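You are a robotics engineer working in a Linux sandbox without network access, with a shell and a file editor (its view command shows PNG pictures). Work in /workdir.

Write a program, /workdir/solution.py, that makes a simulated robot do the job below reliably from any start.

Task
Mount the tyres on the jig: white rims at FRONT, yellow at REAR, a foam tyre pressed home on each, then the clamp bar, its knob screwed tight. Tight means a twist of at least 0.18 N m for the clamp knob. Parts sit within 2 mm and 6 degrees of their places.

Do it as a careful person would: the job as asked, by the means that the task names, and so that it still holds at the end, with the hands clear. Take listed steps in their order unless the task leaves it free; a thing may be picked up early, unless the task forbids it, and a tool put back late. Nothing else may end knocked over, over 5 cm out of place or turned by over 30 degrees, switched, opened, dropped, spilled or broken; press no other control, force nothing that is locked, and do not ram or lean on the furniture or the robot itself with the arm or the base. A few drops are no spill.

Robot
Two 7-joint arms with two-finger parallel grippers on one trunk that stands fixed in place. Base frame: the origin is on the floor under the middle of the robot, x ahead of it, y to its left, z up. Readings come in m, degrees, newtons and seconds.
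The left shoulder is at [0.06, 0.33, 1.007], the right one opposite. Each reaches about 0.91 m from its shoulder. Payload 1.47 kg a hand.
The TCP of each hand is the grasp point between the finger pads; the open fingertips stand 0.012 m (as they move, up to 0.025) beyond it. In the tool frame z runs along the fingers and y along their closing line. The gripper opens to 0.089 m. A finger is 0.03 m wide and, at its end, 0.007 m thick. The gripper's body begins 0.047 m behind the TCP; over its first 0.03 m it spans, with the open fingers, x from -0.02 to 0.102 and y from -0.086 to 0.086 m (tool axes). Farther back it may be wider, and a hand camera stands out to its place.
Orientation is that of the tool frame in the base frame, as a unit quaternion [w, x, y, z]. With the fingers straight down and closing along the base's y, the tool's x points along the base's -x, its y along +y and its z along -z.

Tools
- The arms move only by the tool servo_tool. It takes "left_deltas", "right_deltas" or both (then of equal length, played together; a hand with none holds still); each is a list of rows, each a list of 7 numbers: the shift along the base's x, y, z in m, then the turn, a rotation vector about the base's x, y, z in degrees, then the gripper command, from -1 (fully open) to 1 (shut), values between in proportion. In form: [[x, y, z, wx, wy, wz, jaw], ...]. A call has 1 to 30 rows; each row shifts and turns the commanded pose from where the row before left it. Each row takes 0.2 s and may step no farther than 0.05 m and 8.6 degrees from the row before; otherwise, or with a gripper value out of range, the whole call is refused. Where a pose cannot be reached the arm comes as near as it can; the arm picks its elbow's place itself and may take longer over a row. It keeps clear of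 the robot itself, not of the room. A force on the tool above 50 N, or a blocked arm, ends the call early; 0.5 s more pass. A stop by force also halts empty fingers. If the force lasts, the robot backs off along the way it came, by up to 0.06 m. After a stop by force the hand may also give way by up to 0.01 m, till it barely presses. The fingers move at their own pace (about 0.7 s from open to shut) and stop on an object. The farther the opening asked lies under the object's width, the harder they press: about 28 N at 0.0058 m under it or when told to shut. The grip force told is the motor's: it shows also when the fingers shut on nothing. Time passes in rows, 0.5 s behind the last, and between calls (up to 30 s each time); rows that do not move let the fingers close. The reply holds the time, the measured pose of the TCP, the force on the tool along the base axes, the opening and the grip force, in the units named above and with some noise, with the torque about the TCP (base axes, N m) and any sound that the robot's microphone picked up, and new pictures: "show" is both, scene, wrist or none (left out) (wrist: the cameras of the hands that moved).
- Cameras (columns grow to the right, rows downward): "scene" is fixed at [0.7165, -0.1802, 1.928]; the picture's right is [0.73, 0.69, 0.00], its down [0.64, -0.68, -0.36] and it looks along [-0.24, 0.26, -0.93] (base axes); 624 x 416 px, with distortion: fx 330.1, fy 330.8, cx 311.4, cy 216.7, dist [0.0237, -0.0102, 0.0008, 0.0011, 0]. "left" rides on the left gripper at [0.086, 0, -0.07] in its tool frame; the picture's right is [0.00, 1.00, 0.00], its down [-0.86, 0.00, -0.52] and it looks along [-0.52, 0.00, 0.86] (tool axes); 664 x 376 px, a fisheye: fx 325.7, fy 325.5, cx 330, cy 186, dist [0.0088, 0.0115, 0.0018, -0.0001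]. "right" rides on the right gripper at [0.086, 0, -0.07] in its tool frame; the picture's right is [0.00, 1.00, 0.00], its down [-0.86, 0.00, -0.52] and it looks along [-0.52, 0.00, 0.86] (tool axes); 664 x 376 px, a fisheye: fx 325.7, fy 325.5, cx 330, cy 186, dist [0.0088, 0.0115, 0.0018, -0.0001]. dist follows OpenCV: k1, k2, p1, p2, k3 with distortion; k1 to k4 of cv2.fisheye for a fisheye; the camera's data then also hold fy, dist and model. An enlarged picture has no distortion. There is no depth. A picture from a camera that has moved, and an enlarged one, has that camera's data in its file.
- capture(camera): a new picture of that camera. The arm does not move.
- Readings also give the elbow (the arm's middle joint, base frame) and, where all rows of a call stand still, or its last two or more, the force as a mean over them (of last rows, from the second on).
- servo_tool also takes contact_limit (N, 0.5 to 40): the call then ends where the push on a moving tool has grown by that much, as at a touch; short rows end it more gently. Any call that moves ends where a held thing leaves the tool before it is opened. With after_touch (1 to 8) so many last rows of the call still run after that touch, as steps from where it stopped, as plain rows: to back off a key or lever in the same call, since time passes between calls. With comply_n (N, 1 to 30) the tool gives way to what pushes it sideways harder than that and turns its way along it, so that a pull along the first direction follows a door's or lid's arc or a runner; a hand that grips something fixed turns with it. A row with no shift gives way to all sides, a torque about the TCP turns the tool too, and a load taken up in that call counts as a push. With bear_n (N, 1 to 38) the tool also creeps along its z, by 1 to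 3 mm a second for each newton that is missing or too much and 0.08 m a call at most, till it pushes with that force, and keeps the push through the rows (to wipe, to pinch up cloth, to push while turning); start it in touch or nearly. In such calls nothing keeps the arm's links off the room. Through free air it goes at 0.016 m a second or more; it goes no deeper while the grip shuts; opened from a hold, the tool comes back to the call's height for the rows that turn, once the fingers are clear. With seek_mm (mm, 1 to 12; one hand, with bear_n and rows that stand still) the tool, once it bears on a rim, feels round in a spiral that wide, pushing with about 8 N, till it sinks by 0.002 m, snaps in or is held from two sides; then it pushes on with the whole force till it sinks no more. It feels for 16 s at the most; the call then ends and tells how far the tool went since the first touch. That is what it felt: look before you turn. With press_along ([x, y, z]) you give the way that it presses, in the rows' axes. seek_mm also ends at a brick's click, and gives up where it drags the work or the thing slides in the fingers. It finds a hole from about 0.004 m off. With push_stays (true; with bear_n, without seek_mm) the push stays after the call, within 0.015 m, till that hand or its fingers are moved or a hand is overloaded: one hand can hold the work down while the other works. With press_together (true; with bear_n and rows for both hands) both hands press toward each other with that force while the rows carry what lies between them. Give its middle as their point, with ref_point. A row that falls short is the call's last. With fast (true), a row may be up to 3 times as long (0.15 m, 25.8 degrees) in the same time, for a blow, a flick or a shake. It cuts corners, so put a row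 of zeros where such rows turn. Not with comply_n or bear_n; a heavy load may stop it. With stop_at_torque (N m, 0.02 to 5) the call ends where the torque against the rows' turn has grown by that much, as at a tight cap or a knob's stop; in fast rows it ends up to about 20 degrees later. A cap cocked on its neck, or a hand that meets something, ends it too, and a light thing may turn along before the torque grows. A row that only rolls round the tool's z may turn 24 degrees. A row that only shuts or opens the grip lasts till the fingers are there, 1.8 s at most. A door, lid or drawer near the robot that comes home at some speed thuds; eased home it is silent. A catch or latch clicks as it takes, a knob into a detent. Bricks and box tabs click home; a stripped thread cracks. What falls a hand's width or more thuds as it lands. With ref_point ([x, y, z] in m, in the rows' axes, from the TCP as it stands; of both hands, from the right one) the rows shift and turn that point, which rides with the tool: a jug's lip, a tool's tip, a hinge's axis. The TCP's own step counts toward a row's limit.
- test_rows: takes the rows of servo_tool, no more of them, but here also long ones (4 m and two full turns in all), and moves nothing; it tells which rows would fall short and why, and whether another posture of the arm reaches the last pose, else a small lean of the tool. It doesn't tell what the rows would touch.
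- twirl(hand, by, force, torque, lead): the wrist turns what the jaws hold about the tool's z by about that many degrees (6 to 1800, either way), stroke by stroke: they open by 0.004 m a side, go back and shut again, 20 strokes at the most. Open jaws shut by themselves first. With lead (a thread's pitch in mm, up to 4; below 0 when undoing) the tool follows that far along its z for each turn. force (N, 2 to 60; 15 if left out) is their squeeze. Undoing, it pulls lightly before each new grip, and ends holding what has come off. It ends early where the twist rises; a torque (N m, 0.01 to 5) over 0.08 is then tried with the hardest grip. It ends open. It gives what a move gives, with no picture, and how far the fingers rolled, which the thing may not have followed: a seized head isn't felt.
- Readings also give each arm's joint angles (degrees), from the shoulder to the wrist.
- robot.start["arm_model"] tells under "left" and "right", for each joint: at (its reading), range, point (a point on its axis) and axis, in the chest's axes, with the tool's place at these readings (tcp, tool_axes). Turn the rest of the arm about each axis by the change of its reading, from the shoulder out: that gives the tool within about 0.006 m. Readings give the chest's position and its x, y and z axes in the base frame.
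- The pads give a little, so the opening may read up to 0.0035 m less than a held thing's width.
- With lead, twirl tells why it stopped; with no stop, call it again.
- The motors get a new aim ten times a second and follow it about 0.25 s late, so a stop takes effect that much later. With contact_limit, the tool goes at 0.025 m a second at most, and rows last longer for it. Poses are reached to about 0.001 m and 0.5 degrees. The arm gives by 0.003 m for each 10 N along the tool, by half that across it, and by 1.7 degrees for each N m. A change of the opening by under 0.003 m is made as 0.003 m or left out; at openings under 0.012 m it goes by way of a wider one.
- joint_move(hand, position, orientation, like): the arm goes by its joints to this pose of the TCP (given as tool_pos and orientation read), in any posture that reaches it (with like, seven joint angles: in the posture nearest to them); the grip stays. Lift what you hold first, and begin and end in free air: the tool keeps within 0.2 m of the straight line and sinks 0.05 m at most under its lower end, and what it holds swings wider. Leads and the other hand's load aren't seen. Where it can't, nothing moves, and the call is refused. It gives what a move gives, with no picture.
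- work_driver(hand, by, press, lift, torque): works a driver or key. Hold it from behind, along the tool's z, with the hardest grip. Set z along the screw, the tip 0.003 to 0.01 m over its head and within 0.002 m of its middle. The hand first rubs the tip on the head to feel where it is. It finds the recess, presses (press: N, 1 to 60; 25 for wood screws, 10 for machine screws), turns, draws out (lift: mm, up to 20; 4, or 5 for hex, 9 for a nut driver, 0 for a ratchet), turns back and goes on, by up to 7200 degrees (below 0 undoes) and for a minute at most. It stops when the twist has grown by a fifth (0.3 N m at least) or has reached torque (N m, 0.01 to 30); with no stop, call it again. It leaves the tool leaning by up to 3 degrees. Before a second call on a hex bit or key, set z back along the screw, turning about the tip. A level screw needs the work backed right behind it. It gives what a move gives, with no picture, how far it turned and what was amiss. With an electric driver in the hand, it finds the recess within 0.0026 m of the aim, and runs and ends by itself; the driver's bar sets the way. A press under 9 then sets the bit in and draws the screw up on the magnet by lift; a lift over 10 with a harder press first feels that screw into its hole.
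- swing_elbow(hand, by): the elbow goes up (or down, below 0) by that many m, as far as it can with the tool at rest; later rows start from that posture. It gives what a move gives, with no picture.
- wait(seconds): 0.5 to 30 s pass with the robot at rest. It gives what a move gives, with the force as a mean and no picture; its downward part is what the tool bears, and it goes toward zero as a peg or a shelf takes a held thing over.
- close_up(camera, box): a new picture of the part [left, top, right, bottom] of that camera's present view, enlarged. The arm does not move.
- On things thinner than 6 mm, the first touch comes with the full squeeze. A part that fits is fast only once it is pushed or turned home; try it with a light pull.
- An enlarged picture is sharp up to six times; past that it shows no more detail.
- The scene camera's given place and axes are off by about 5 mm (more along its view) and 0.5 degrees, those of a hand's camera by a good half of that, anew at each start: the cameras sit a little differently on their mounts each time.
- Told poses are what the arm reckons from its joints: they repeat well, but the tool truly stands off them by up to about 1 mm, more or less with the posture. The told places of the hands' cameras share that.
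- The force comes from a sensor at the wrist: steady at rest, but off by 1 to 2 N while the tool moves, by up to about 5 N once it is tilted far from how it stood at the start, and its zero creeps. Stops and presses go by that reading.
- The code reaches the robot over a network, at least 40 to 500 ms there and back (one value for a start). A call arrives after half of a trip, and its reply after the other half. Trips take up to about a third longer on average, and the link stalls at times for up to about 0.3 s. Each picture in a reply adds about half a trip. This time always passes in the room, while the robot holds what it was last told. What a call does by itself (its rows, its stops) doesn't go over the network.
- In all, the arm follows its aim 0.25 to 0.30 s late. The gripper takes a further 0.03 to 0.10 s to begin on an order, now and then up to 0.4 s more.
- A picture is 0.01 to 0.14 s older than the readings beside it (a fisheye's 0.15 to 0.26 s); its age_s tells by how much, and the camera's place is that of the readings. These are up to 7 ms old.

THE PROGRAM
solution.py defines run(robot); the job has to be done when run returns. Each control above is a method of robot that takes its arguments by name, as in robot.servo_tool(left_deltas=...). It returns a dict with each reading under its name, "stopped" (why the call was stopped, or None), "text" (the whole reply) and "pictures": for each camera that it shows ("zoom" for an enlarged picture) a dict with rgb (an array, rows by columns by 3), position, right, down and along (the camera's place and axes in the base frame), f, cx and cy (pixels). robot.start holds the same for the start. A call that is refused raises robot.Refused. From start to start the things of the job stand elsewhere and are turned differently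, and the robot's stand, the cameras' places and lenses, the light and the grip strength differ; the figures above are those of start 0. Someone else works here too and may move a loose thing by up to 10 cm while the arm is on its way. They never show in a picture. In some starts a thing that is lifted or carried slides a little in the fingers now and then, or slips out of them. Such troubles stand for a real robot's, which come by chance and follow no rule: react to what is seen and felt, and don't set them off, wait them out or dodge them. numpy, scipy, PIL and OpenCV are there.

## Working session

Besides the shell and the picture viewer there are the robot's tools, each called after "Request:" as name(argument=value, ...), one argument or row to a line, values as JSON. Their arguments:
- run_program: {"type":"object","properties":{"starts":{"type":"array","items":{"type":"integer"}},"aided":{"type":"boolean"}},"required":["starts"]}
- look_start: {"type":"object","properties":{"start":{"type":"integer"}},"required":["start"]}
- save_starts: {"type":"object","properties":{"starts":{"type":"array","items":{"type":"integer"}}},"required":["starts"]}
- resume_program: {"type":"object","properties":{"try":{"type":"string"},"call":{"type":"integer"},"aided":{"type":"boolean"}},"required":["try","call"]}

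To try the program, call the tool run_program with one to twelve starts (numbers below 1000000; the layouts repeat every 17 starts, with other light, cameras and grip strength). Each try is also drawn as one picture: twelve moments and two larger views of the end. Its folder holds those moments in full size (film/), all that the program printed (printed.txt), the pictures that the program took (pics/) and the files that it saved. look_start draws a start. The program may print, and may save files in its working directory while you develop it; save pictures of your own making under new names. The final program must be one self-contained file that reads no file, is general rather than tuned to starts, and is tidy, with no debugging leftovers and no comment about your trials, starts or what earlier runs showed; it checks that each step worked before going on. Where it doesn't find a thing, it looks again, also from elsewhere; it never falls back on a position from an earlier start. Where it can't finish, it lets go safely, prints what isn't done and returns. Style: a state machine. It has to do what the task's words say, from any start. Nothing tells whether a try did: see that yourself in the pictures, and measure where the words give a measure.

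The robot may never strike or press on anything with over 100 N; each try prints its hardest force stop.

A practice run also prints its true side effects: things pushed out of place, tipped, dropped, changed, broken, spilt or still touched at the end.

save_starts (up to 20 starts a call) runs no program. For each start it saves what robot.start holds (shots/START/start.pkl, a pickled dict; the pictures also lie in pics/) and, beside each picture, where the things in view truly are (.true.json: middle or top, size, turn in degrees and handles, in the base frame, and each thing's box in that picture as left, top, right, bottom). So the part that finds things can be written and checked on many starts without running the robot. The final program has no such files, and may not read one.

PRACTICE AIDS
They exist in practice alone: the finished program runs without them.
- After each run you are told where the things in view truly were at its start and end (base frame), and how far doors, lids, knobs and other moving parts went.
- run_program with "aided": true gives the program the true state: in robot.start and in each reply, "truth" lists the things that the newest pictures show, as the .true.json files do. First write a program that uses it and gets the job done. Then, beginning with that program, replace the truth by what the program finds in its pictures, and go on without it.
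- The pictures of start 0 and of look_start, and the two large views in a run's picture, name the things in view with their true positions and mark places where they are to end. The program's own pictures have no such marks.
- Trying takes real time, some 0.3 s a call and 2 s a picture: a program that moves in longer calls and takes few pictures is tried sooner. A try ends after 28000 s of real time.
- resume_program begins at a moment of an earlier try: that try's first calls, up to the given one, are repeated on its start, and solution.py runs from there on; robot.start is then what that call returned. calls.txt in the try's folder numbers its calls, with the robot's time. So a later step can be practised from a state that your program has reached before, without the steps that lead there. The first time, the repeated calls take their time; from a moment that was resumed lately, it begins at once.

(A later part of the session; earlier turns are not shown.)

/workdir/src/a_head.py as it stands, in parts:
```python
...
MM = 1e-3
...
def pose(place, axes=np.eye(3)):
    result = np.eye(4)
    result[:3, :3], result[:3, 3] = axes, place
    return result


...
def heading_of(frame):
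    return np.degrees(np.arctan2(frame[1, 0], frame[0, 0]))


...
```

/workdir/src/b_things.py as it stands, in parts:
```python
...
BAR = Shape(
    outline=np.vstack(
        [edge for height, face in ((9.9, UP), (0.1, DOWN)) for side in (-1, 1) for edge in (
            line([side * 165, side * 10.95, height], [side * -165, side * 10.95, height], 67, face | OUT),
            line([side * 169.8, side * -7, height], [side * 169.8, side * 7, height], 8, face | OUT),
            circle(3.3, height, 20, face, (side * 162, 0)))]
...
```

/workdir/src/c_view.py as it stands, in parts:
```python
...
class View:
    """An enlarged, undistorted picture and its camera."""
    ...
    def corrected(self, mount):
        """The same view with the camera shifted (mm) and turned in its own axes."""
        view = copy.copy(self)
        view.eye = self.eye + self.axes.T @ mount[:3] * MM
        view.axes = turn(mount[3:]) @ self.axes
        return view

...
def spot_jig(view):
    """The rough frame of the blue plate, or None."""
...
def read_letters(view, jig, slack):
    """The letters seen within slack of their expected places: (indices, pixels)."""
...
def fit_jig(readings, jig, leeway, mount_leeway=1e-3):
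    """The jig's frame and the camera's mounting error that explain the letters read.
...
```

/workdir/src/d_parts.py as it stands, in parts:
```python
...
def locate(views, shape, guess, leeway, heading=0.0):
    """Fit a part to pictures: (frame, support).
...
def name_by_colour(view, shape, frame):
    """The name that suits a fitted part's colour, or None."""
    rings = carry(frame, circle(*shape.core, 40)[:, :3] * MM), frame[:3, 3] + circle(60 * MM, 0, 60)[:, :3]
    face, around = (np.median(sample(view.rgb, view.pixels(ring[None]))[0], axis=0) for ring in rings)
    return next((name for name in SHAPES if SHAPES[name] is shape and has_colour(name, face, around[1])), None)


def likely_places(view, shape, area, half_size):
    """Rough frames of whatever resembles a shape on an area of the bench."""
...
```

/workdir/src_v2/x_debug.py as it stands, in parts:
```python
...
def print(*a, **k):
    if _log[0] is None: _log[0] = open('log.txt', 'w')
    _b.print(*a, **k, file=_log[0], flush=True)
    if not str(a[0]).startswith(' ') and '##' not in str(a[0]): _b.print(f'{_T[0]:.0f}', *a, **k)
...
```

Request:
run_program(
  starts=[112,113,114,115,116,117,118,119,120,121,122,123],
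)

```text
start 112: the program ran to its end; ended at 837 s after 390 calls; force stops 0; side effects: none; picture: runs/029_start112/film.png
truly, at the start (base frame, m): white rim middle [0.756, 0.299, 0.833], turned -74.0 degrees; white rim middle [0.601, 0.386, 0.833], turned -38.0 degrees; yellow rim middle [0.76, 0.384, 0.833], turned -85.0 degrees; yellow rim middle [0.667, 0.282, 0.833], turned -56.0 degrees; clamp bar middle [0.594, 0.074, 0.825], turned -91.0 degrees; foam tyre middle [0.58, -0.146, 0.832], turned -90.0 degrees; foam tyre middle [0.598, -0.261, 0.832], turned -59.0 degrees; foam tyre middle [0.75, -0.168, 0.832], turned -94.0 degrees; foam tyre middle [0.742, -0.277, 0.832], turned -127.0 degrees; clamp knob middle [0.654, 0.137, 0.83], turned -126.0 degrees
truly, at the end (base frame, m): white rim middle [0.735, 0.126, 0.845], turned -150.0 degrees; white rim middle [0.735, 0.204, 0.845], turned -30.0 degrees; yellow rim middle [0.735, 0.034, 0.845], turned -90.0 degrees; yellow rim middle [0.735, -0.044, 0.845], turned -30.0 degrees; clamp bar middle [0.735, 0.081, 0.863], turned -90.0 degrees; foam tyre middle [0.735, 0.204, 0.846], turned -90.0 degrees; foam tyre middle [0.735, 0.126, 0.846], turned -59.0 degrees; foam tyre middle [0.735, -0.044, 0.846], turned -94.0 degrees; foam tyre middle [0.735, 0.034, 0.846], turned -127.0 degrees; clamp knob middle [0.735, 0.08, 0.878], turned -138.0 degrees
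truly, parts that move: charger current dial turns from 0 (shut) to 90 (open) degrees: 0 at the start, 0 to 0 on the way, 0 at the end; front left suspension arm turns from 0 (shut) to 4 (open) degrees: -0 at the start, -0 to -0 on the way, -0 at the end; front right steering knuckle turns from -18 (shut) to 18 (open) degrees: -0 at the start, -0 to -0 on the way, -0 at the end
129 GRASP: the fingers met something on the way to the white rim
836 All parts are mounted.

start 113: the program ran to its end; ended at 656 s after 326 calls; force stops 0; side effects: none; picture: runs/029_start113/film.png
truly, at the start (base frame, m): white rim middle [0.69, 0.355, 0.833], turned -86.0 degrees; white rim middle [0.59, 0.433, 0.833], turned -57.0 degrees; yellow rim middle [0.689, 0.449, 0.833], turned -52.0 degrees; yellow rim middle [0.595, 0.338, 0.833], turned -45.0 degrees; clamp bar middle [0.524, 0.192, 0.825], turned -89.0 degrees; foam tyre middle [0.538, -0.111, 0.832], turned -77.0 degrees; foam tyre middle [0.581, -0.229, 0.832], turned -106.0 degrees; foam tyre middle [0.706, -0.075, 0.832], turned -59.0 degrees; foam tyre middle [0.685, -0.188, 0.832], turned -82.0 degrees; clamp knob middle [0.608, 0.105, 0.83], turned -81.0 degrees
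truly, at the end (base frame, m): white rim middle [0.685, 0.176, 0.845], turned -90.0 degrees; white rim middle [0.685, 0.254, 0.845], turned -30.0 degrees; yellow rim middle [0.685, 0.006, 0.845], turned -30.0 degrees; yellow rim middle [0.685, 0.084, 0.845], turned -30.0 degrees; clamp bar middle [0.685, 0.131, 0.863], turned -90.0 degrees; foam tyre middle [0.685, 0.254, 0.846], turned -76.0 degrees; foam tyre middle [0.685, 0.176, 0.846], turned -106.0 degrees; foam tyre middle [0.685, 0.006, 0.846], turned -58.0 degrees; foam tyre middle [0.685, 0.084, 0.846], turned -82.0 degrees; clamp knob middle [0.685, 0.13, 0.878], turned 177.0 degrees
truly, parts that move: front left steering knuckle turns from -18 (shut) to 18 (open) degrees: -0 at the start, -0 to -0 on the way, -0 at the end; front left suspension arm turns from 0 (shut) to 4 (open) degrees: -0 at the start, -0 to -0 on the way, -0 at the end; front left tie rod turns from -20 (shut) to 20 (open) degrees: 0 at the start, 0 to 0 on the way, 0 at the end; front belt pulley turns from 0 (shut) to 360 (open) degrees: 1.4 at the start, 1.4 to 1.4 on the way, 1.4 at the end; front right suspension arm turns from 0 (shut) to 4 (open) degrees: -0 at the start, -0 to -0 on the way, -0 at the end; charger start key slides from 0 (shut) to 2 (open) mm: -0 at the start, -0 to -0 on the way, -0 at the end; charger current dial turns from 0 (shut) to 90 (open) degrees: 0 at the start, 0 to 0 on the way, 0 at the end; front right steering knuckle turns from -18 (shut) to 18 (open) degrees: -0 at the start, -0 to -0 on the way, -0 at the end
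408 STRAY clamp bar [522.8 193.7 826.8] t0 [0.94, 0.99, 0.97]
656 All parts are mounted.

start 114: the program ran to its end; ended at 700 s after 295 calls; force stops 0; side effects: none; picture: runs/029_start114/film.png
truly, at the start (base frame, m): white rim middle [0.544, 0.228, 0.833], turned -61.0 degrees; white rim middle [0.423, 0.344, 0.833], turned -55.0 degrees; yellow rim middle [0.584, 0.337, 0.833], turned -35.0 degrees; yellow rim middle [0.447, 0.22, 0.833], turned -23.0 degrees; clamp bar middle [0.377, 0.025, 0.825], turned -89.0 degrees; foam tyre middle [0.446, -0.195, 0.832], turned -89.0 degrees; foam tyre middle [0.422, -0.319, 0.832], turned 43.0 degrees; foam tyre middle [0.582, -0.216, 0.832], turned -98.0 degrees; foam tyre middle [0.548, -0.346, 0.832], turned -84.0 degrees; clamp knob middle [0.455, 0.124, 0.83], turned -80.0 degrees; lid middle [0.72, 0.32, 0.983], turned -90.0 degrees
truly, at the end (base frame, m): white rim middle [0.535, 0.076, 0.845], turned -30.0 degrees; white rim middle [0.535, 0.154, 0.845], turned -90.0 degrees; yellow rim middle [0.535, -0.094, 0.845], turned -30.0 degrees; yellow rim middle [0.535, -0.016, 0.845], turned -30.0 degrees; clamp bar middle [0.535, 0.029, 0.863], turned -90.0 degrees; foam tyre middle [0.535, -0.016, 0.846], turned -89.0 degrees; foam tyre middle [0.535, 0.154, 0.846], turned 42.0 degrees; foam tyre middle [0.535, -0.094, 0.846], turned -98.0 degrees; foam tyre middle [0.535, 0.076, 0.846], turned -83.0 degrees; clamp knob middle [0.535, 0.03, 0.878], turned -114.0 degrees; receiver cover middle [0.405, 0.623, 0.752], turned -85.0 degrees; hump battery middle [0.48, 0.623, 0.749], turned -84.0 degrees; wheel nut middle [0.658, -0.532, 0.85], turned -57.0 degrees; front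 foam wheel middle [0.666, -0.527, 0.85], turned -57.0 degrees; servo middle [0.565, 0.594, 0.762], turned -102.0 degrees; lid middle [0.72, 0.32, 0.983], turned -90.0 degrees
truly, parts that move: front left steering knuckle turns from -18 (shut) to 18 (open) degrees: -0 at the start, -0 to -0 on the way, -0 at the end; charger current dial turns from 0 (shut) to 90 (open) degrees: 0 at the start, 0 to 0 on the way, 0 at the end; front left suspension arm turns from 0 (shut) to 4 (open) degrees: -0 at the start, -0 to -0 on the way, -0 at the end; front right suspension arm turns from 0 (shut) to 4 (open) degrees: -0 at the start, -0 to -0 on the way, -0 at the end; front right steering knuckle turns from -18 (shut) to 18 (open) degrees: -0 at the start, -0 to -0 on the way, -0 at the end
700 All parts are mounted.

start 115: the program ran to its end; ended at 580 s after 303 calls; force stops 0; side effects: none; picture: runs/029_start115/film.png
truly, at the start (base frame, m): white rim middle [0.682, 0.25, 0.833], turned -79.0 degrees; white rim middle [0.504, 0.338, 0.833], turned -46.0 degrees; yellow rim middle [0.619, 0.364, 0.833], turned -76.0 degrees; yellow rim middle [0.562, 0.191, 0.833], turned -72.0 degrees; clamp bar middle [0.475, 0.047, 0.825], turned -88.0 degrees; foam tyre middle [0.558, -0.117, 0.832], turned -113.0 degrees; foam tyre middle [0.503, -0.296, 0.832], turned -62.0 degrees; foam tyre middle [0.684, -0.184, 0.832], turned -97.0 degrees; foam tyre middle [0.599, -0.342, 0.832], turned -87.0 degrees; clamp knob middle [0.571, -0.023, 0.83], turned 51.0 degrees
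truly, at the end (base frame, m): white rim middle [0.635, 0.154, 0.845], turned -90.0 degrees; white rim middle [0.635, 0.076, 0.845], turned -90.0 degrees; yellow rim middle [0.635, -0.016, 0.845], turned -91.0 degrees; yellow rim middle [0.635, -0.094, 0.845], turned -90.0 degrees; clamp bar middle [0.635, 0.031, 0.863], turned -90.0 degrees; foam tyre middle [0.635, 0.154, 0.846], turned 179.0 degrees; foam tyre middle [0.635, 0.076, 0.846], turned -62.0 degrees; foam tyre middle [0.635, -0.094, 0.846], turned -97.0 degrees; foam tyre middle [0.635, -0.016, 0.846], turned -88.0 degrees; clamp knob middle [0.635, 0.03, 0.878], turned -96.0 degrees; receiver cover middle [0.505, 0.623, 0.752], turned -85.0 degrees
truly, parts that move: charger start key slides from 0 (shut) to 2 (open) mm: -0 at the start, -0 to -0 on the way, -0 at the end; charger current dial turns from 0 (shut) to 90 (open) degrees: 0 at the start, 0 to 0 on the way, 0 at the end; front left steering knuckle turns from -18 (shut) to 18 (open) degrees: -0 at the start, -0 to -0 on the way, -0 at the end; front left suspension arm turns from 0 (shut) to 4 (open) degrees: -0 at the start, -0 to -0 on the way, -0 at the end; front left tie rod turns from -20 (shut) to 20 (open) degrees: 0 at the start, 0 to 0 on the way, 0 at the end; front right suspension arm turns from 0 (shut) to 4 (open) degrees: -0 at the start, -0 to -0 on the way, -0 at the end; front right steering knuckle turns from -18 (shut) to 18 (open) degrees: -0 at the start, -0 to -0 on the way, -0 at the end; front belt pulley turns from 0 (shut) to 360 (open) degrees: 1.4 at the start, 1.4 to 1.4 on the way, 1.4 at the end
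580 All parts are mounted.

start 116: the program ran to its end; ended at 580 s after 291 calls; force stops 0; side effects: none; picture: runs/029_start116/film.png
truly, at the start (base frame, m): white rim middle [0.645, 0.297, 0.833], turned -82.0 degrees; white rim middle [0.497, 0.404, 0.833], turned -43.0 degrees; yellow rim middle [0.588, 0.385, 0.833], turned -82.0 degrees; yellow rim middle [0.542, 0.298, 0.833], turned -73.0 degrees; clamp bar middle [0.468, 0.107, 0.825], turned -93.0 degrees; foam tyre middle [0.501, -0.148, 0.832], turned -86.0 degrees; foam tyre middle [0.512, -0.261, 0.832], turned -63.0 degrees; foam tyre middle [0.639, -0.144, 0.832], turned -62.0 degrees; foam tyre middle [0.641, -0.272, 0.832], turned -57.0 degrees; clamp knob middle [0.559, -0.006, 0.83], turned -142.0 degrees; lid middle [0.82, 0.37, 0.983], turned -90.0 degrees
truly, at the end (base frame, m): white rim middle [0.635, 0.126, 0.845], turned -90.0 degrees; white rim middle [0.635, 0.204, 0.845], turned -30.0 degrees; yellow rim middle [0.635, -0.044, 0.845], turned -90.0 degrees; yellow rim middle [0.635, 0.034, 0.845], turned -90.0 degrees; clamp bar middle [0.635, 0.08, 0.863], turned -90.0 degrees; foam tyre middle [0.635, 0.204, 0.846], turned -82.0 degrees; foam tyre middle [0.635, 0.126, 0.846], turned -60.0 degrees; foam tyre middle [0.635, -0.044, 0.846], turned -62.0 degrees; foam tyre middle [0.635, 0.034, 0.846], turned -57.0 degrees; clamp knob middle [0.635, 0.08, 0.878], turned 113.0 degrees; receiver cover middle [0.505, 0.673, 0.752], turned -85.0 degrees
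truly, parts that move: charger start key slides from 0 (shut) to 2 (open) mm: -0 at the start, -0 to -0 on the way, -0 at the end; charger current dial turns from 0 (shut) to 90 (open) degrees: 0 at the start, 0 to 0 on the way, 0 at the end; front left steering knuckle turns from -18 (shut) to 18 (open) degrees: -0 at the start, -0 to -0 on the way, -0 at the end; front left suspension arm turns from 0 (shut) to 4 (open) degrees: -0 at the start, -0 to -0 on the way, -0 at the end; front left tie rod turns from -20 (shut) to 20 (open) degrees: 0 at the start, 0 to 0 on the way, 0 at the end; front right suspension arm turns from 0 (shut) to 4 (open) degrees: -0 at the start, -0 to -0 on the way, -0 at the end; front belt pulley turns from 0 (shut) to 360 (open) degrees: 1.4 at the start, 1.4 to 1.4 on the way, 1.4 at the end; front right steering knuckle turns from -18 (shut) to 18 (open) degrees: -0 at the start, -0 to -0 on the way, -0 at the end
580 All parts are mounted.

start 117: the program ran to its end; ended at 684 s after 355 calls; force stops 0; side effects: none; picture: runs/029_start117/film.png
truly, at the start (base frame, m): white rim middle [0.714, 0.233, 0.833], turned -100.0 degrees; white rim middle [0.572, 0.357, 0.833], turned -59.0 degrees; yellow rim middle [0.674, 0.342, 0.833], turned -79.0 degrees; yellow rim middle [0.585, 0.228, 0.833], turned -33.0 degrees; clamp bar middle [0.518, -0.019, 0.825], turned -91.0 degrees; foam tyre middle [0.581, -0.183, 0.832], turned -86.0 degrees; foam tyre middle [0.592, -0.308, 0.832], turned -76.0 degrees; foam tyre middle [0.68, -0.174, 0.832], turned -109.0 degrees; foam tyre middle [0.704, -0.285, 0.832], turned -80.0 degrees; clamp knob middle [0.605, -0.071, 0.83], turned -108.0 degrees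; receiver cover middle [0.555, 0.623, 0.752], turned -85.0 degrees; radio receiver middle [0.565, 0.723, 0.748], turned -98.0 degrees; hump battery middle [0.63, 0.623, 0.749], turned -84.0 degrees
truly, at the end (base frame, m): white rim middle [0.685, 0.076, 0.845], turned -90.0 degrees; white rim middle [0.685, 0.154, 0.845], turned -90.0 degrees; yellow rim middle [0.685, -0.094, 0.845], turned -90.0 degrees; yellow rim middle [0.685, -0.016, 0.845], turned -31.0 degrees; clamp bar middle [0.685, 0.03, 0.863], turned -90.0 degrees; foam tyre middle [0.685, 0.154, 0.846], turned -94.0 degrees; foam tyre middle [0.685, -0.016, 0.846], turned -76.0 degrees; foam tyre middle [0.685, 0.076, 0.846], turned -109.0 degrees; foam tyre middle [0.685, -0.094, 0.846], turned -80.0 degrees; clamp knob middle [0.685, 0.03, 0.878], turned -141.0 degrees; receiver cover middle [0.555, 0.623, 0.752], turned -85.0 degrees
truly, parts that move: charger start key slides from 0 (shut) to 2 (open) mm: -0 at the start, -0 to -0 on the way, -0 at the end; charger current dial turns from 0 (shut) to 90 (open) degrees: 0 at the start, 0 to 0 on the way, 0 at the end; front left steering knuckle turns from -18 (shut) to 18 (open) degrees: -0 at the start, -0 to -0 on the way, -0 at the end; front left suspension arm turns from 0 (shut) to 4 (open) degrees: -0 at the start, -0 to -0 on the way, -0 at the end; front right suspension arm turns from 0 (shut) to 4 (open) degrees: -0 at the start, -0 to -0 on the way, -0 at the end
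684 All parts are mounted.

start 118: the program ran to its end; ended at 628 s after 320 calls; force stops 0; side effects: none; picture: runs/029_start118/film.png
truly, at the start (base frame, m): white rim middle [0.6, 0.195, 0.833], turned -67.0 degrees; white rim middle [0.452, 0.299, 0.833], turned -29.0 degrees; yellow rim middle [0.639, 0.299, 0.833], turned -38.0 degrees; yellow rim middle [0.492, 0.14, 0.833], turned -13.0 degrees; clamp bar middle [0.42, 0.05, 0.825], turned -91.0 degrees; foam tyre middle [0.499, -0.157, 0.832], turned -106.0 degrees; foam tyre middle [0.482, -0.375, 0.832], turned -91.0 degrees; foam tyre middle [0.545, -0.266, 0.832], turned -58.0 degrees; foam tyre middle [0.609, -0.399, 0.832], turned 20.0 degrees; clamp knob middle [0.468, 0.029, 0.83], turned -93.0 degrees
truly, at the end (base frame, m): white rim middle [0.585, 0.026, 0.845], turned -90.0 degrees; white rim middle [0.585, 0.104, 0.845], turned -30.0 degrees; yellow rim middle [0.585, -0.144, 0.845], turned -30.0 degrees; yellow rim middle [0.585, -0.066, 0.845], turned -30.0 degrees; clamp bar middle [0.584, -0.019, 0.863], turned -90.0 degrees; foam tyre middle [0.585, -0.144, 0.846], turned -53.0 degrees; foam tyre middle [0.585, 0.104, 0.846], turned -91.0 degrees; foam tyre middle [0.585, 0.026, 0.846], turned -58.0 degrees; foam tyre middle [0.585, -0.066, 0.846], turned 20.0 degrees; clamp knob middle [0.585, -0.02, 0.878], turned -128.0 degrees; receiver cover middle [0.455, 0.573, 0.752], turned -85.0 degrees; hump battery middle [0.53, 0.573, 0.749], turned -84.0 degrees; radio receiver middle [0.465, 0.673, 0.748], turned -98.0 degrees
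truly, parts that move: charger current dial turns from 0 (shut) to 90 (open) degrees: 0 at the start, 0 to 0 on the way, 0 at the end; front left suspension arm turns from 0 (shut) to 4 (open) degrees: -0 at the start, -0 to -0 on the way, -0 at the end; front right suspension arm turns from 0 (shut) to 4 (open) degrees: -0 at the start, -0 to -0 on the way, -0 at the end; front right steering knuckle turns from -18 (shut) to 18 (open) degrees: -0 at the start, -0 to -0 on the way, -0 at the end
628 All parts are mounted.

start 119: the program ran to its end; ended at 630 s after 317 calls; force stops 0; side effects: none; picture: runs/029_start119/film.png
truly, at the start (base frame, m): white rim middle [0.728, 0.291, 0.833], turned -61.0 degrees; white rim middle [0.549, 0.392, 0.833], turned -36.0 degrees; yellow rim middle [0.699, 0.4, 0.833], turned -54.0 degrees; yellow rim middle [0.601, 0.232, 0.833], turned -20.0 degrees; clamp bar middle [0.53, 0.062, 0.825], turned -92.0 degrees; foam tyre middle [0.6, -0.137, 0.832], turned -97.0 degrees; foam tyre middle [0.545, -0.243, 0.832], turned -89.0 degrees; foam tyre middle [0.688, -0.162, 0.832], turned -82.0 degrees; foam tyre middle [0.683, -0.3, 0.832], turned -84.0 degrees; clamp knob middle [0.593, 0.076, 0.83], turned 35.0 degrees
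truly, at the end (base frame, m): white rim middle [0.685, 0.126, 0.845], turned -30.0 degrees; white rim middle [0.685, 0.204, 0.845], turned -30.0 degrees; yellow rim middle [0.685, 0.034, 0.845], turned -30.0 degrees; yellow rim middle [0.685, -0.044, 0.845], turned 30.0 degrees; clamp bar middle [0.685, 0.08, 0.863], turned -90.0 degrees; foam tyre middle [0.685, 0.204, 0.846], turned -98.0 degrees; foam tyre middle [0.685, 0.126, 0.846], turned -89.0 degrees; foam tyre middle [0.685, -0.044, 0.846], turned -82.0 degrees; foam tyre middle [0.685, 0.034, 0.846], turned -85.0 degrees; clamp knob middle [0.685, 0.08, 0.878], turned -2.0 degrees
truly, parts that move: charger current dial turns from 0 (shut) to 90 (open) degrees: 0 at the start, 0 to 0 on the way, 0 at the end; front left suspension arm turns from 0 (shut) to 4 (open) degrees: -0 at the start, -0 to -0 on the way, -0 at the end; front right suspension arm turns from 0 (shut) to 4 (open) degrees: -0 at the start, -0 to -0 on the way, -0 at the end; front right steering knuckle turns from -18 (shut) to 18 (open) degrees: -0 at the start, -0 to -0 on the way, -0 at the end; front left tie rod turns from -20 (shut) to 20 (open) degrees: 0 at the start, 0 to 0 on the way, 0 at the end; front belt pulley turns from 0 (shut) to 360 (open) degrees: 1.4 at the start, 1.4 to 1.4 on the way, 1.4 at the end
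630 All parts are mounted.

start 120: the program ran to its end; ended at 701 s after 327 calls; force stops 0; side effects: none; picture: runs/029_start120/film.png
truly, at the start (base frame, m): white rim middle [0.645, 0.334, 0.833], turned -88.0 degrees; white rim middle [0.534, 0.446, 0.833], turned -55.0 degrees; yellow rim middle [0.638, 0.464, 0.833], turned -84.0 degrees; yellow rim middle [0.549, 0.355, 0.833], turned -44.0 degrees; clamp bar middle [0.462, 0.13, 0.825], turned -90.0 degrees; foam tyre middle [0.558, -0.098, 0.832], turned -174.0 degrees; foam tyre middle [0.547, -0.23, 0.832], turned -76.0 degrees; foam tyre middle [0.671, -0.082, 0.832], turned -138.0 degrees; foam tyre middle [0.646, -0.213, 0.832], turned -102.0 degrees; clamp knob middle [0.687, 0.165, 0.83], turned -71.0 degrees; red plug middle [0.565, -0.693, 0.826], turned -90.0 degrees
truly, at the end (base frame, m): white rim middle [0.635, 0.254, 0.845], turned -90.0 degrees; white rim middle [0.635, 0.176, 0.845], turned -30.0 degrees; yellow rim middle [0.635, 0.006, 0.845], turned -90.0 degrees; yellow rim middle [0.635, 0.084, 0.845], turned -30.0 degrees; clamp bar middle [0.635, 0.131, 0.863], turned -90.0 degrees; foam tyre middle [0.635, 0.254, 0.846], turned -174.0 degrees; foam tyre middle [0.635, 0.084, 0.846], turned -75.0 degrees; foam tyre middle [0.635, 0.176, 0.846], turned -168.0 degrees; foam tyre middle [0.635, 0.006, 0.846], turned -102.0 degrees; clamp knob middle [0.635, 0.13, 0.878], turned -121.0 degrees; red plug middle [0.565, -0.693, 0.826], turned -90.0 degrees
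truly, parts that move: charger start key slides from 0 (shut) to 2 (open) mm: -0 at the start, -0 to -0 on the way, -0 at the end; charger current dial turns from 0 (shut) to 90 (open) degrees: 0 at the start, 0 to 0 on the way, 0 at the end; front left suspension arm turns from 0 (shut) to 4 (open) degrees: -0 at the start, -0 to -0 on the way, -0 at the end; front right suspension arm turns from 0 (shut) to 4 (open) degrees: -0 at the start, -0 to -0 on the way, -0 at the end; front right steering knuckle turns from -18 (shut) to 18 (open) degrees: -0 at the start, -0 to -0 on the way, -0 at the end; front belt pulley turns from 0 (shut) to 360 (open) degrees: 1.4 at the start, 1.4 to 1.4 on the way, 1.4 at the end; front left steering knuckle turns from -18 (shut) to 18 (open) degrees: -0 at the start, -0 to -0 on the way, -0 at the end
448 STRAY clamp knob [705.8 168.7 831.5] t1 [0.97, 0.98, 0.98]
701 All parts are mounted.

start 121: the program ran to its end; ended at 553 s after 286 calls; force stops 0; side effects: none; picture: runs/029_start121/film.png
truly, at the start (base frame, m): white rim middle [0.655, 0.282, 0.833], turned -73.0 degrees; white rim middle [0.532, 0.388, 0.833], turned -54.0 degrees; yellow rim middle [0.645, 0.368, 0.833], turned -77.0 degrees; yellow rim middle [0.561, 0.276, 0.833], turned -34.0 degrees; clamp bar middle [0.475, 0.083, 0.825], turned -91.0 degrees; foam tyre middle [0.525, -0.15, 0.832], turned 176.0 degrees; foam tyre middle [0.539, -0.241, 0.832], turned -97.0 degrees; foam tyre middle [0.627, -0.135, 0.832], turned -77.0 degrees; foam tyre middle [0.664, -0.276, 0.832], turned 157.0 degrees; clamp knob middle [0.557, 0.148, 0.83], turned -109.0 degrees; receiver cover middle [0.505, 0.673, 0.752], turned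 -85.0 degrees; radio receiver middle [0.515, 0.773, 0.748], turned -98.0 degrees
truly, at the end (base frame, m): white rim middle [0.635, 0.126, 0.845], turned -90.0 degrees; white rim middle [0.635, 0.204, 0.845], turned -30.0 degrees; yellow rim middle [0.635, -0.044, 0.845], turned -90.0 degrees; yellow rim middle [0.635, 0.034, 0.845], turned -30.0 degrees; clamp bar middle [0.634, 0.081, 0.863], turned -90.0 degrees; foam tyre middle [0.635, 0.204, 0.846], turned 176.0 degrees; foam tyre middle [0.635, 0.034, 0.846], turned -97.0 degrees; foam tyre middle [0.635, 0.126, 0.846], turned -84.0 degrees; foam tyre middle [0.635, -0.044, 0.846], turned 157.0 degrees; clamp knob middle [0.635, 0.08, 0.878], turned 145.0 degrees; receiver cover middle [0.505, 0.673, 0.752], turned -85.0 degrees
truly, parts that move: charger current dial turns from 0 (shut) to 90 (open) degrees: 0 at the start, 0 to 0 on the way, 0 at the end; front left steering knuckle turns from -18 (shut) to 18 (open) degrees: -0 at the start, -0 to -0 on the way, -0 at the end; front left suspension arm turns from 0 (shut) to 4 (open) degrees: -0 at the start, -0 to -0 on the way, -0 at the end; front right suspension arm turns from 0 (shut) to 4 (open) degrees: -0 at the start, -0 to -0 on the way, -0 at the end; front left tie rod turns from -20 (shut) to 20 (open) degrees: 0 at the start, 0 to 0 on the way, 0 at the end
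553 All parts are mounted.

start 122: the program ran to its end; ended at 658 s after 318 calls; force stops 0; side effects: none; picture: runs/029_start122/film.png
truly, at the start (base frame, m): white rim middle [0.481, 0.198, 0.833], turned -97.0 degrees; white rim middle [0.618, 0.301, 0.833], turned -18.0 degrees; yellow rim middle [0.611, 0.438, 0.833], turned -55.0 degrees; yellow rim middle [0.466, 0.302, 0.833], turned -61.0 degrees; clamp bar middle [0.416, 0.056, 0.825], turned -89.0 degrees; foam tyre middle [0.487, -0.133, 0.832], turned -113.0 degrees; foam tyre middle [0.481, -0.276, 0.832], turned -123.0 degrees; foam tyre middle [0.617, -0.161, 0.832], turned -67.0 degrees; foam tyre middle [0.602, -0.287, 0.832], turned -85.0 degrees; clamp knob middle [0.479, 0.105, 0.83], turned 110.0 degrees
truly, at the end (base frame, m): white rim middle [0.585, 0.126, 0.845], turned -90.0 degrees; white rim middle [0.585, 0.204, 0.845], turned -30.0 degrees; yellow rim middle [0.585, -0.044, 0.845], turned -30.0 degrees; yellow rim middle [0.585, 0.034, 0.845], turned -90.0 degrees; clamp bar middle [0.586, 0.08, 0.863], turned -90.0 degrees; foam tyre middle [0.585, 0.204, 0.846], turned -113.0 degrees; foam tyre middle [0.585, 0.126, 0.846], turned -124.0 degrees; foam tyre middle [0.585, -0.044, 0.846], turned -67.0 degrees; foam tyre middle [0.585, 0.034, 0.846], turned -84.0 degrees; clamp knob middle [0.585, 0.08, 0.878], turned 78.0 degrees; receiver cover middle [0.455, 0.673, 0.752], turned -85.0 degrees; red plug middle [0.515, -0.743, 0.826], turned -90.0 degrees
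truly, parts that move: charger current dial turns from 0 (shut) to 90 (open) degrees: 0 at the start, 0 to 0 on the way, 0 at the end; front left steering knuckle turns from -18 (shut) to 18 (open) degrees: -0 at the start, -0 to -0 on the way, -0 at the end; front left suspension arm turns from 0 (shut) to 4 (open) degrees: -0 at the start, -0 to -0 on the way, -0 at the end; front left tie rod turns from -20 (shut) to 20 (open) degrees: 0 at the start, 0 to 0 on the way, 0 at the end; front right suspension arm turns from 0 (shut) to 4 (open) degrees: -0 at the start, -0 to -0 on the way, -0 at the end; front belt pulley turns from 0 (shut) to 360 (open) degrees: 1.4 at the start, 1.4 to 1.4 on the way, 1.4 at the end; front right steering knuckle turns from -18 (shut) to 18 (open) degrees: -0 at the start, -0 to -0 on the way, -0 at the end
27 CALIBRATE: the jig's lettering can't be read
46 CALIBRATE: the jig's lettering can't be read
658 All parts are mounted.

start 123: the program ran to its end; ended at 587 s after 287 calls; force stops 0; side effects: none; picture: runs/029_start123/film.png
truly, at the start (base frame, m): white rim middle [0.635, 0.333, 0.833], turned -66.0 degrees; white rim middle [0.542, 0.472, 0.833], turned -58.0 degrees; yellow rim middle [0.673, 0.442, 0.833], turned -103.0 degrees; yellow rim middle [0.503, 0.365, 0.833], turned -30.0 degrees; clamp bar middle [0.48, 0.124, 0.825], turned -94.0 degrees; foam tyre middle [0.48, -0.103, 0.832], turned -91.0 degrees; foam tyre middle [0.497, -0.237, 0.832], turned 31.0 degrees; foam tyre middle [0.6, -0.111, 0.832], turned -65.0 degrees; foam tyre middle [0.661, -0.208, 0.832], turned -103.0 degrees; clamp knob middle [0.55, 0.194, 0.83], turned -154.0 degrees; receiver cover middle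 [0.505, 0.723, 0.752], turned -85.0 degrees
truly, at the end (base frame, m): white rim middle [0.635, 0.176, 0.845], turned -90.0 degrees; white rim middle [0.635, 0.254, 0.845], turned -90.0 degrees; yellow rim middle [0.635, 0.006, 0.845], turned -150.0 degrees; yellow rim middle [0.635, 0.084, 0.845], turned -30.0 degrees; clamp bar middle [0.634, 0.131, 0.863], turned -90.0 degrees; foam tyre middle [0.635, 0.254, 0.846], turned -91.0 degrees; foam tyre middle [0.635, 0.084, 0.846], turned 31.0 degrees; foam tyre middle [0.635, 0.176, 0.846], turned -65.0 degrees; foam tyre middle [0.635, 0.006, 0.846], turned -103.0 degrees; clamp knob middle [0.635, 0.13, 0.878], turned 169.0 degrees; red plug middle [0.565, -0.693, 0.826], turned -90.0 degrees
truly, parts that move: charger current dial turns from 0 (shut) to 90 (open) degrees: 0 at the start, 0 to 0 on the way, 0 at the end; charger start key slides from 0 (shut) to 2 (open) mm: -0 at the start, -0 to -0 on the way, -0 at the end; front left steering knuckle turns from -18 (shut) to 18 (open) degrees: -0 at the start, -0 to -0 on the way, -0 at the end; front left suspension arm turns from 0 (shut) to 4 (open) degrees: -0 at the start, -0 to -0 on the way, -0 at the end; front right steering knuckle turns from -18 (shut) to 18 (open) degrees: -0 at the start, -0 to -0 on the way, -0 at the end; front right suspension arm turns from 0 (shut) to 4 (open) degrees: -0 at the start, -0 to -0 on the way, -0 at the end
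587 All parts are mounted.
```

```bash
cd /workdir; head -34 runs/029_start122/log.txt | cut -c1-150 | sed 's/ q\[.*\]//'; ls runs/029_start122/pics | head -20; echo; grep -B16 "STRAY" runs/029_start113/log.txt | cut -c1-150| sed 's/ q\[.*\]//'; echo; grep -B6 -A22 "met something" runs/029_start112/log.txt | cut -c1-190| sed 's/ q\[.*\]//'
```

```text
0 ## FIND_JIG white rim on the FRONT outer peg
     2.6 l [ 320.   469.9 1099.8] h-29.7 l0.2 F[-0.3  0.1 -0.3] Tz0.00 op88.8 g0.0  
     5.2 r [ 319.1 -470.1 1099.6] h29.7 l0.1 F[-0.1  0.   0.3] Tz0.00 op88.8 g0.0  
5 ## CALIBRATE white rim on the FRONT outer peg
     9.3 l [520.5 106.5 946. ] h-60.4 l31.1 F[ 0.  -0.3 -0.4] Tz0.01 op88.8 g0.1  
     11.8 l [539.5  87.  950. ] h-90.2 l0.3 F[-0.5 -0.2  0.1] Tz-0.01 op88.8 g0.0  
     15.6 l [572.4 128.9 951.5] h0.3 l0.1 F[-0.4 -0.2  0. ] Tz-0.01 op88.8 g0.0  
     19.4 l [544.6 146.6 952.6] h89.8 l0.2 F[-0.2 -0.4 -0.2] Tz0.01 op88.8 g0.1  
     22.0 l [526.3  78.5 950.5] h60.1 l31.0 F[ 0.1 -0.1  0.2] Tz0.03 op88.8 g0.2  
     26.7 l [544.6  36.3 954.3] h-70.5 l15.0 F[ 0.  -0.5 -0.6] Tz0.02 op88.8 g0.0  
CALIBRATE: the jig's lettering can't be read
27 ## FIND_JIG white rim on the FRONT outer peg
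27 ## CALIBRATE white rim on the FRONT outer peg
     28.6 l [587.9 106.7 947.1] h-59.8 l30.7 F[ 0.1 -0.7 -0.2] Tz0.02 op88.8 g0.0  
     31.2 l [606.2  87.4 948.5] h-89.8 l0.3 F[-0.1 -0.6 -0.2] Tz-0.01 op88.8 g0.0  
     35.0 l [630.9 124.4 948.8] h-0.1 l0.1 F[-0.4 -0.3  0. ] Tz0.00 op88.8 g0.0  
     38.8 l [602.9 139.5 948.7] h90.2 l0.1 F[-0.2 -0.4  0. ] Tz0.00 op88.8 g0.1  
     41.4 l [585.1  70.9 946. ] h59.8 l31.3 F[-0.3 -0.1  0.5] Tz-0.02 op88.8 g0.1  
     46.2 l [604.4  28.9 951. ] h-69.9 l14.9 F[-0.1 -0.4 -0.2] Tz0.01 op88.8 g0.1  
CALIBRATE: the jig's lettering can't be read
46 ## FIND_JIG white rim on the FRONT outer peg
     49.6 l [ 513.1   51.7 1162.8] h-0.1 l31.0 F[ 0.  -0.5 -0.3] Tz0.03 op88.8 g0.0  
50 ## CALIBRATE white rim on the FRONT outer peg
     52.9 l [531.8 118.6 946.4] h-60.1 l31.2 F[ 0.4 -0.7 -0.2] Tz0.00 op88.8 g0.1  
     55.5 l [550.6 100.1 948.7] h-90.0 l0.1 F[-0.4 -0.3  0.1] Tz0.00 op88.8 g0.0  
     59.3 l [573.  128.9 952.5] h0.1 l0.2 F[-0.3 -0.1  0.3] Tz0.01 op88.8 g0.0  
     63.1 l [544.  146.6 952.2] h90.0 l0.5 F[-0.3 -0.4  0.1] Tz-0.02 op88.8 g0.1  
     65.7 l [525.7  78.6 950.7] h59.8 l31.0 F[-0.3 -0.2  0.4] Tz-0.01 op88.8 g0.0  
     70.4 l [544.2  36.  955.4] h-69.8 l14.9 F[-0.2 -0.3 -0.1] Tz0.00 op88.8 g0.0  
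     72.1 l [ 544.3   36.6 1000. ] h-69.7 l15.0 F[ 0.  -0.6 -0.2] Tz-0.01 op88.8 g0.0  
     75.7 l [ 319.5  469.7 1100.1] h-29.9 l0.3 F[-0.3 -0.5  0.3] Tz-0.01 op88.8 g0.1  
     77.7 l [ 320.1  470.1 1099.6] h-30.1 l0.2 F[-0.1  0.2  0.1] Tz0.00 op88.8 g0.2  
     81.8 r [526.1  47.4 946.3] h60.3 l31.1 F[ 0.3 -0.1  0.1] Tz0.02 op88.8 g0.1  
     84.3 r [546.7  66.9 952.5] h90.2 l0.5 F[ 0.1 -0.1  0.3] Tz0.00 op88.8 g0.1  
000_left.json
000_left.png
000_right.json
000_right.png
000_scene.json
000_scene.png
004_zoom.json
004_zoom.png
006_zoom.json
006_zoom.png
009_zoom.json
009_zoom.png
011_zoom.json
011_zoom.png
014_zoom.json
014_zoom.png
016_zoom.json
016_zoom.png
019_zoom.json
019_zoom.png

361 ## RELEASE foam tyre on the REAR outer rim
     363.1 r [685.2   4.4 859.7] h90.0 l10.0 F[-3.  -1.5  5.5] Tz0.00 op62.1 g28.3  
     364.4 r [685.2   4.4 859.7] h90.0 l10.0 F[-1.7 -0.8  3.2] Tz0.00 op62.1 g27.8  
     365.9 r [685.    4.2 857.9] h89.5 l10.1 F[0. 0. 0.] Tz0.00 op69.9 g0.1  
     367.2 r [684.3   5.1 919.4] h89.5 l10.1 F[-0.1  0.2  0.2] Tz0.00 op69.9 g0.0  
367 ## CHECK foam tyre on the REAR outer rim
  SIGHT foam tyre 0.88 at [684.1   6.8 833.4] ang [-0.  -0.2 -0. ] d [ 1.2  0.  -1.1] [-0.  -0.2 -0. ]
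  GOAL n7 [0.4 0.6 0.9] -0.03
367 ## CHOOSE clamp bar on the wheels
367 ## SEARCH clamp bar on the wheels
     369.1 r [673.2  -1.3 999.4] h89.5 l10.1 F[ 0.2  0.1 -0.2] Tz0.01 op69.9 g0.0  
     373.0 r [ 320.6 -469.5 1100.5] h30.3 l0.3 F[ 0.2  0.2 -0.3] Tz0.01 op69.9 g0.0  
     374.2 r [ 320.4 -469.9 1099.5] h29.8 l0.3 F[ 0.2  0.3 -0.1] Tz0.01 op69.9 g0.0  
     377.6 l [ 655.8   91.6 1069.2] h-69.9 l5.0 F[-0.4 -0.3 -0.4] Tz0.04 op88.7 g0.1  
     380.7 l [ 611.6  132.9 1069.2] h0.1 l40.0 F[-0.1  0.2 -0.5] Tz0.01 op88.7 g0.1  
     383.8 l [ 673.9  198.9 1071.2] h70.0 l4.9 F[ 0.   0.4 -0.2] Tz0.04 op88.7 g0.0  
 STRAY clamp bar None
384 ## SEARCH clamp bar on the wheels
     389.9 l [ 656.6   90.3 1070.9] h-70.5 l5.1 F[-0.4  0.4  0. ] Tz0.03 op88.7 g0.0  
     392.9 l [ 611.9  133.6 1068.8] h0.3 l39.9 F[-0.2  0.1 -0.4] Tz0.01 op88.7 g0.0  
     396.0 l [ 674.1  198.6 1070.6] h69.8 l5.0 F[ 0.  -0.1 -0.2] Tz0.04 op88.7 g0.0  
 STRAY clamp bar None
396 ## SEARCH clamp bar on the wheels
     402.1 l [ 587.8   70.9 1071.1] h-69.6 l5.3 F[ 0.2  0.1 -0.4] Tz0.02 op88.7 g0.0  
     405.2 l [ 492.1  132.7 1068.2] h-0.0 l39.7 F[ 0.1  0.4 -0.2] Tz0.00 op88.7 g0.0  
     408.3 l [ 584.7  192.7 1070.7] h70.1 l5.0 F[ 0.2  0.  -0.2] Tz0.03 op88.7 g0.0  
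STRAY clamp bar [522.8 193.7 826.8] t0 [0.94, 0.99, 0.97]

118 ## APPROACH white rim on the FRONT inner peg
     121.9 l [757.4 302.1 923. ] h-65.4 l10.3 F[-0.2  0.4  0.4] Tz0.00 op58.8 g0.2  
  SIGHT white rim 0.96 at [757.9 299.6 821.9] ang [ -0.4   0.2 -13.4] d [ 0.2  0.8 -2.4] [ 0.1  0.  -0.3]
122 ## GRASP white rim on the FRONT inner peg
     124.9 l [757.3 301.6 923.3] h-66.0 l10.5 F[0.1 0.3 0.3] Tz-0.01 op58.8 g0.1  
     129.0 l [758.8 301.9 865.1] h-65.9 l10.3 F[-0.3  0.2  1.7] Tz-0.02 op58.8 g0.3 stopped in row 15 (left hand): the force on the tool changed by as much a
GRASP: the fingers met something on the way to the white rim
129 ## RECOVER white rim on the FRONT inner peg
     130.6 l [758.  301.6 864.9] h-65.8 l10.1 F[0.7 0.8 2.4] Tz0.01 op58.8 g0.9  
     132.1 l [758.4 300.6 921.7] h-65.8 l10.1 F[-0.3  0.   0.3] Tz0.00 op58.8 g0.1  
132 ## CHOOSE white rim on the FRONT inner peg
  PLAN left cost 3.4 part [757.9 299.6 821.9] lean 10 h -43>-60
132 ## APPROACH white rim on the FRONT inner peg
     134.5 l [756.  302.6 922.1] h-43.0 l10.3 F[-0.2  0.3  0.1] Tz0.00 op58.8 g0.1  
  SIGHT white rim 0.04 at [759.7 293.3 823.1] ang [-0.5  0.2  3.1] d [ 1.8 -6.3  1.2] [-0.   0.2 16.5]
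134 ## CHOOSE white rim on the FRONT inner peg
  PLAN left cost 6.4 part [814.3 288.6 821.3] lean 30 h 2>-83
134 ## APPROACH white rim on the FRONT inner peg
     139.8 l [807.9 289.2 925.6] h2.1 l29.7 F[0.1 1.1 1. ] Tz-0.06 op58.8 g0.0  
  SIGHT white rim 0.95 at [814.7 289.7 821.4] ang [-0.3 -0.3 -4.9] d [0.4 1.1 0.1] [ 0.3 -0.6  0.8]
140 ## GRASP white rim on the FRONT inner peg
     142.9 l [807.8 290.3 925.2] h2.8 l30.2 F[0.  0.5 0.8] Tz-0.04 op58.8 g0.2  
     147.1 l [808.1 288.5 852.5] h2.5 l30.3 F[0.1 0.2 0.6] Tz-0.02 op58.8 g0.0  
  SIGHT white rim 0.96 at [814.9 289.4 821.7] ang [-0.3 -0.2 -6.7] d [ 0.1 -0.2  0.3] [ 0.   0.1 -1.8]
     149.6 l [808.1 288.5 852.7] h2.6 l30.7 F[0.1 0.7 0.6] Tz-0.06 op49.6 g28.1  
150 ## CARRY white rim on the FRONT inner peg
     152.4 l [808.  289.  888.8] h2.6 l30.7 F[-0.2  0.7  0.4] Tz-0.06 op49.6 g27.8  
     157.8 l [734.7 133.1 896.2] h-80.9 l29.6 F[-0.5  0.   0.2] Tz0.04 op49.6 g28.1  
  SIGHT white rim 0.91 at [737.3 129.2 865.6] ang [  0.8   0.3 -89.7] d [1.5 2.2 0.5] [0.4 0.4 0.2]
```

```bash
cd /workdir; ls *.py; cat runs/029_start122/pics/006_zoom.json; grep -n -E "CAL|LOOSE|SURVEY" runs/029_start113/log.txt runs/029_start122/log.txt | cut -c1-420; awk '/## SURVEY/{f=1} /LOOSE/{f=0} f' runs/029_start113/log.txt | cut -c1-70; ls runs/029_start113/pics | grep png | head -30 | tr '\n' ' '
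```

```text
dv.py
dv3.py
ev1.py
ev2.py
ev3.py
ev4.py
ev5.py
ev6.py
ev7.py
geo.py
h1.py
kin.py
lib0.py
lib1.py
mont.py
pic.py
q1.py
q2.py
solution.py
st1.py
sub.py
t1.py
t10.py
t11.py
t12.py
t13.py
t14.py
t15.py
t16.py
t17.py
t18.py
t19.py
t2.py
t20.py
t21.py
t22.py
t23.py
t3.py
t4.py
t5.py
t6.py
t7.py
t8.py
t9.py
{"position": [0.538, 0.0751, 1.0516], "right": [-0.8693, -0.4944, -0.0008], "down": [-0.4944, 0.8693, -0.0005], "along": [0.001, 0.0, -1.0], "f": 509.0, "cx": 331.8, "cy": 331.8, "age_s": 0.189}runs/029_start113/log.txt:4:5 ## CALIBRATE white rim on the FRONT outer peg
runs/029_start113/log.txt:20:  CAL left [683.6 131.1 833.3] 0.04 [1.69, 0.16, 3.14, 0.11, -0.22, 0.07]
runs/029_start113/log.txt:21:  CAL right [683.6 130.4 831. ] -0.22 [0.01, -1.22, -1.84, 0.07, -0.0, -0.05]
runs/029_start113/log.txt:22:52 ## SURVEY white rim on the FRONT outer peg
runs/029_start113/log.txt:36:  LOOSE [('foam tyre', [704.0, -74.0, 819.0]), ('foam tyre', [537.0, -110.0, 821.0]), ('foam tyre', [684.0, -188.0, 819.0]), ('foam tyre', [579.0, -228.0, 819.0]), ('clamp knob', [607.0, 105.0, 820.0]), ('yellow rim', [593.0, 339.0, 821.0]), ('white rim', [688.0, 355.0, 822.0]), ('yellow rim', [688.0, 450.0, 822.0]), ('white rim', [589.0, 435.0, 819.0])]
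runs/029_start122/log.txt:4:5 ## CALIBRATE white rim on the FRONT outer peg
runs/029_start122/log.txt:11:CALIBRATE: the jig's lettering can't be read
runs/029_start122/log.txt:13:27 ## CALIBRATE white rim on the FRONT outer peg
runs/029_start122/log.txt:20:CALIBRATE: the jig's lettering can't be read
runs/029_start122/log.txt:23:50 ## CALIBRATE white rim on the FRONT outer peg
runs/029_start122/log.txt:39:  CAL left [584.   81.1 831.1] 0.22 [0.09, 0.21, 5.68, 0.15, -0.16, 0.31]
runs/029_start122/log.txt:40:  CAL right [583.5  80.1 832. ] 0.21 [1.58, -0.14, 0.31, 0.26, 0.2, -0.01]
runs/029_start122/log.txt:41:99 ## SURVEY white rim on the FRONT outer peg
runs/029_start122/log.txt:48:  LOOSE [('foam tyre', [485.0, -133.0, 822.0]), ('foam tyre', [615.0, -160.0, 819.0]), ('foam tyre', [479.0, -276.0, 821.0]), ('foam tyre', [601.0, -287.0, 819.0]), ('clamp knob', [476.0, 96.0, 820.0]), ('white rim', [481.0, 198.0, 823.0]), ('white rim', [617.0, 302.0, 822.0]), ('clamp bar', [416.0, 56.0, 819.0]), ('yellow rim', [466.0, 302.0, 819.0]), ('yellow rim', [610.0, 439.0, 818.0]
52 ## SURVEY white rim on the FRONT outer peg
     55.8 r [ 545.4 -149.  1136.7] h0.2 l30.9 F[ 0.2  0.1 -0.3] Tz-0.0
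     60.1 r [ 319.9 -469.1 1100.3] h30.0 l0.3 F[0.1 0.2 0. ] Tz0.00 op
     61.5 r [ 320.  -470.3 1099.7] h30.0 l0.3 F[0.1 0.1 0.1] Tz0.01 op
     64.8 l [ 546.8  132.8 1135.6] h-0.1 l31.0 F[-0.2  0.3  0.1] Tz0.0
     69.2 l [ 546.2  413.2 1134.5] h0.1 l30.9 F[ 0.  -0.5 -0.1] Tz0.03
     73.2 l [ 626.9  273.  1135.1] h0.2 l31.3 F[-0.7  0.4  0.1] Tz-0.0
     78.2 l [ 319.8  470.2 1100.3] h-29.9 l0.3 F[-0.3  0.5  0.3] Tz0.0
     79.2 l [ 320.1  470.3 1100.2] h-29.9 l0.3 F[-0.1  0.   0.1] Tz0.0
     83.0 r [ 625.6   -8.1 1137.8] h-0.1 l31.3 F[ 0.2  0.3 -0.2] Tz-0.
     87.4 r [ 624.  -288.6 1137.2] h0.2 l31.1 F[0.2 0.2 0. ] Tz-0.02 o
     92.0 r [ 320.3 -469.6 1100.2] h29.8 l0.2 F[-0.1  0.3 -0.1] Tz0.00
     93.1 r [ 320.2 -469.7 1100.3] h29.9 l0.2 F[0.  0.2 0. ] Tz0.00 op
     95.6 l [ 626.6  552.6 1134.5] h-0.1 l31.0 F[-0.3 -0.1 -0.1] Tz0.0
000_left.png 000_right.png 000_scene.png 004_zoom.png 006_zoom.png 009_zoom.png 011_zoom.png 014_zoom.png 016_zoom.png 019_zoom.png 026_zoom.png 028_zoom.png 031_zoom.png 033_zoom.png 036_zoom.png 038_zoom.png 041_zoom.png 046_zoom.png 049_zoom.png 051_zoom.png 056_zoom.png 059_zoom.png 064_zoom.png 067_zoom.png 071_zoom.png 076_zoom.png 078_zoom.png 087_zoom.png 089_zoom.png 093_zoom.png 
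```

```bash
cd /workdir; cat > rp.py <<'E'
import json,glob,numpy as np,cv2,sys,importlib.util,subprocess
src=''.join(open(f'/workdir/src/{f}.py').read() for f in 'a_head b_things c_view d_parts e_arm f_plan g_job'.split())
exec(compile(src,'src','exec'))
np.set_printoptions(precision=2,suppress=True,linewidth=180)
def pics(run): return sorted(glob.glob(f'/workdir/runs/{run}/pics/*_zoom.png'))
def load(p):
    d=json.load(open(p[:-4]+'.json')); d['rgb']=cv2.imread(p)[...,::-1]; return View(d)
E
python3 - <<'E'
from rp import *
P=pics('029_start122'); print([p[-12:-9] for p in P[:24]])
jig=spot_jig(load(P[0])); print(jig[:3,3]*1e3,heading_of(jig))
readings=[]
for p in P[1:7]:
    v=load(p)
    l,px=read_letters(v,jig,10*MM if readings else 25*MM)
    print(l)
    if len(l)>=5:
        readings.append((v,l,px)); jig,m,miss=fit_jig(readings,jig,20,3); print(jig[:3,3]*1e3,heading_of(jig),m,miss)
print('113')
P=pics('029_start113'); ims=[]
for p,y in zip(P[13:20],(-0.28,0,0.28,0.14,-0.14,-0.42,0.42)):
    v=load(p).corrected(np.array([1.69, 0.16, 3.14, 0.11, -0.22, 0.07]))
    area=pose([0.6836,0.131+y,0.821])
    g=likely_places(v,BAR,area,(0.26,0.3))
    print(p[-12:],[(x[:3,3]*1e3,heading_of(x),name_by_colour(v,BAR,x)) for x in g],[(f[:3,3]*1e3,s) for f,s in [locate([v],BAR,x,(9,9,1,.3,.3)) for x in g]])
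    ims.append(cv2.resize(v.rgb,(440,440)))
cv2.imwrite('v/m.png',np.hstack(ims[1:4])[...,::-1])
E
```

```text
['004', '006', '009', '011', '014', '016', '019', '021', '023', '026', '028', '031', '033', '036', '038', '041', '043', '046', '048', '051', '058', '060', '063', '065']
[576.02  73.27 832.  ] 0.0
[4 2 1 0]
[8 7 6 5 4 2 1 0]
[584.47  77.76 834.88] -0.017850607049394736 [ 0.18 -0.15  0.06  0.01 -0.01 -0.  ] 0.03525797294873234
[10  7  6  5  4  2  1  0]
[583.97  81.02 835.63] -0.049353736693525364 [1.1  2.66 1.36 0.1  0.11 0.09] 0.04318408956702213
[10  2  1  0]
[7 2 0]
[10  9  8  7  6  5  4  2  1  0]
[584.19  81.25 831.31] 0.22835056205280824 [ 0.52  0.71  5.12  0.03 -0.03  0.33] 0.045288246690644574
113
041_zoom.png [(array([ 483.41, -153.76,  821.  ]), np.float64(88.5), 'clamp bar')] [(array([ 475.83, -157.26,  820.  ]), np.float32(0.370575))]
046_zoom.png [(array([522.29, 178.79, 821.  ]), np.float64(-88.5), 'clamp bar')] [(array([522.22, 183.72, 818.8 ]), np.float32(0.6574935))]
049_zoom.png [(array([523.6, 233. , 821. ]), np.float64(-89.99999999999999), 'clamp bar')] [(array([522.73, 227.11, 820.15]), np.float32(0.6142639))]
051_zoom.png [(array([522.34, 240.77, 821.  ]), np.float64(-88.5), 'clamp bar')] [(array([522.06, 235.27, 820.87]), np.float32(0.42372885))]
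056_zoom.png [(array([487.35, -15.87, 821.  ]), np.float64(88.5), 'clamp bar')] [(array([492.28, -13.15, 818.87]), np.float32(0.25054023))]
059_zoom.png [(array([ 489.3 , -297.92,  821.  ]), np.float64(88.5), 'clamp bar')] [(array([ 479.74, -298.58,  822.13]), np.float32(0.27696216))]
064_zoom.png [(array([649.72, 546.11, 821.  ]), np.float64(1.5000000000000002), 'clamp bar')] [(array([650.38, 541.9 , 820.01]), np.float32(0.2154237))]
```

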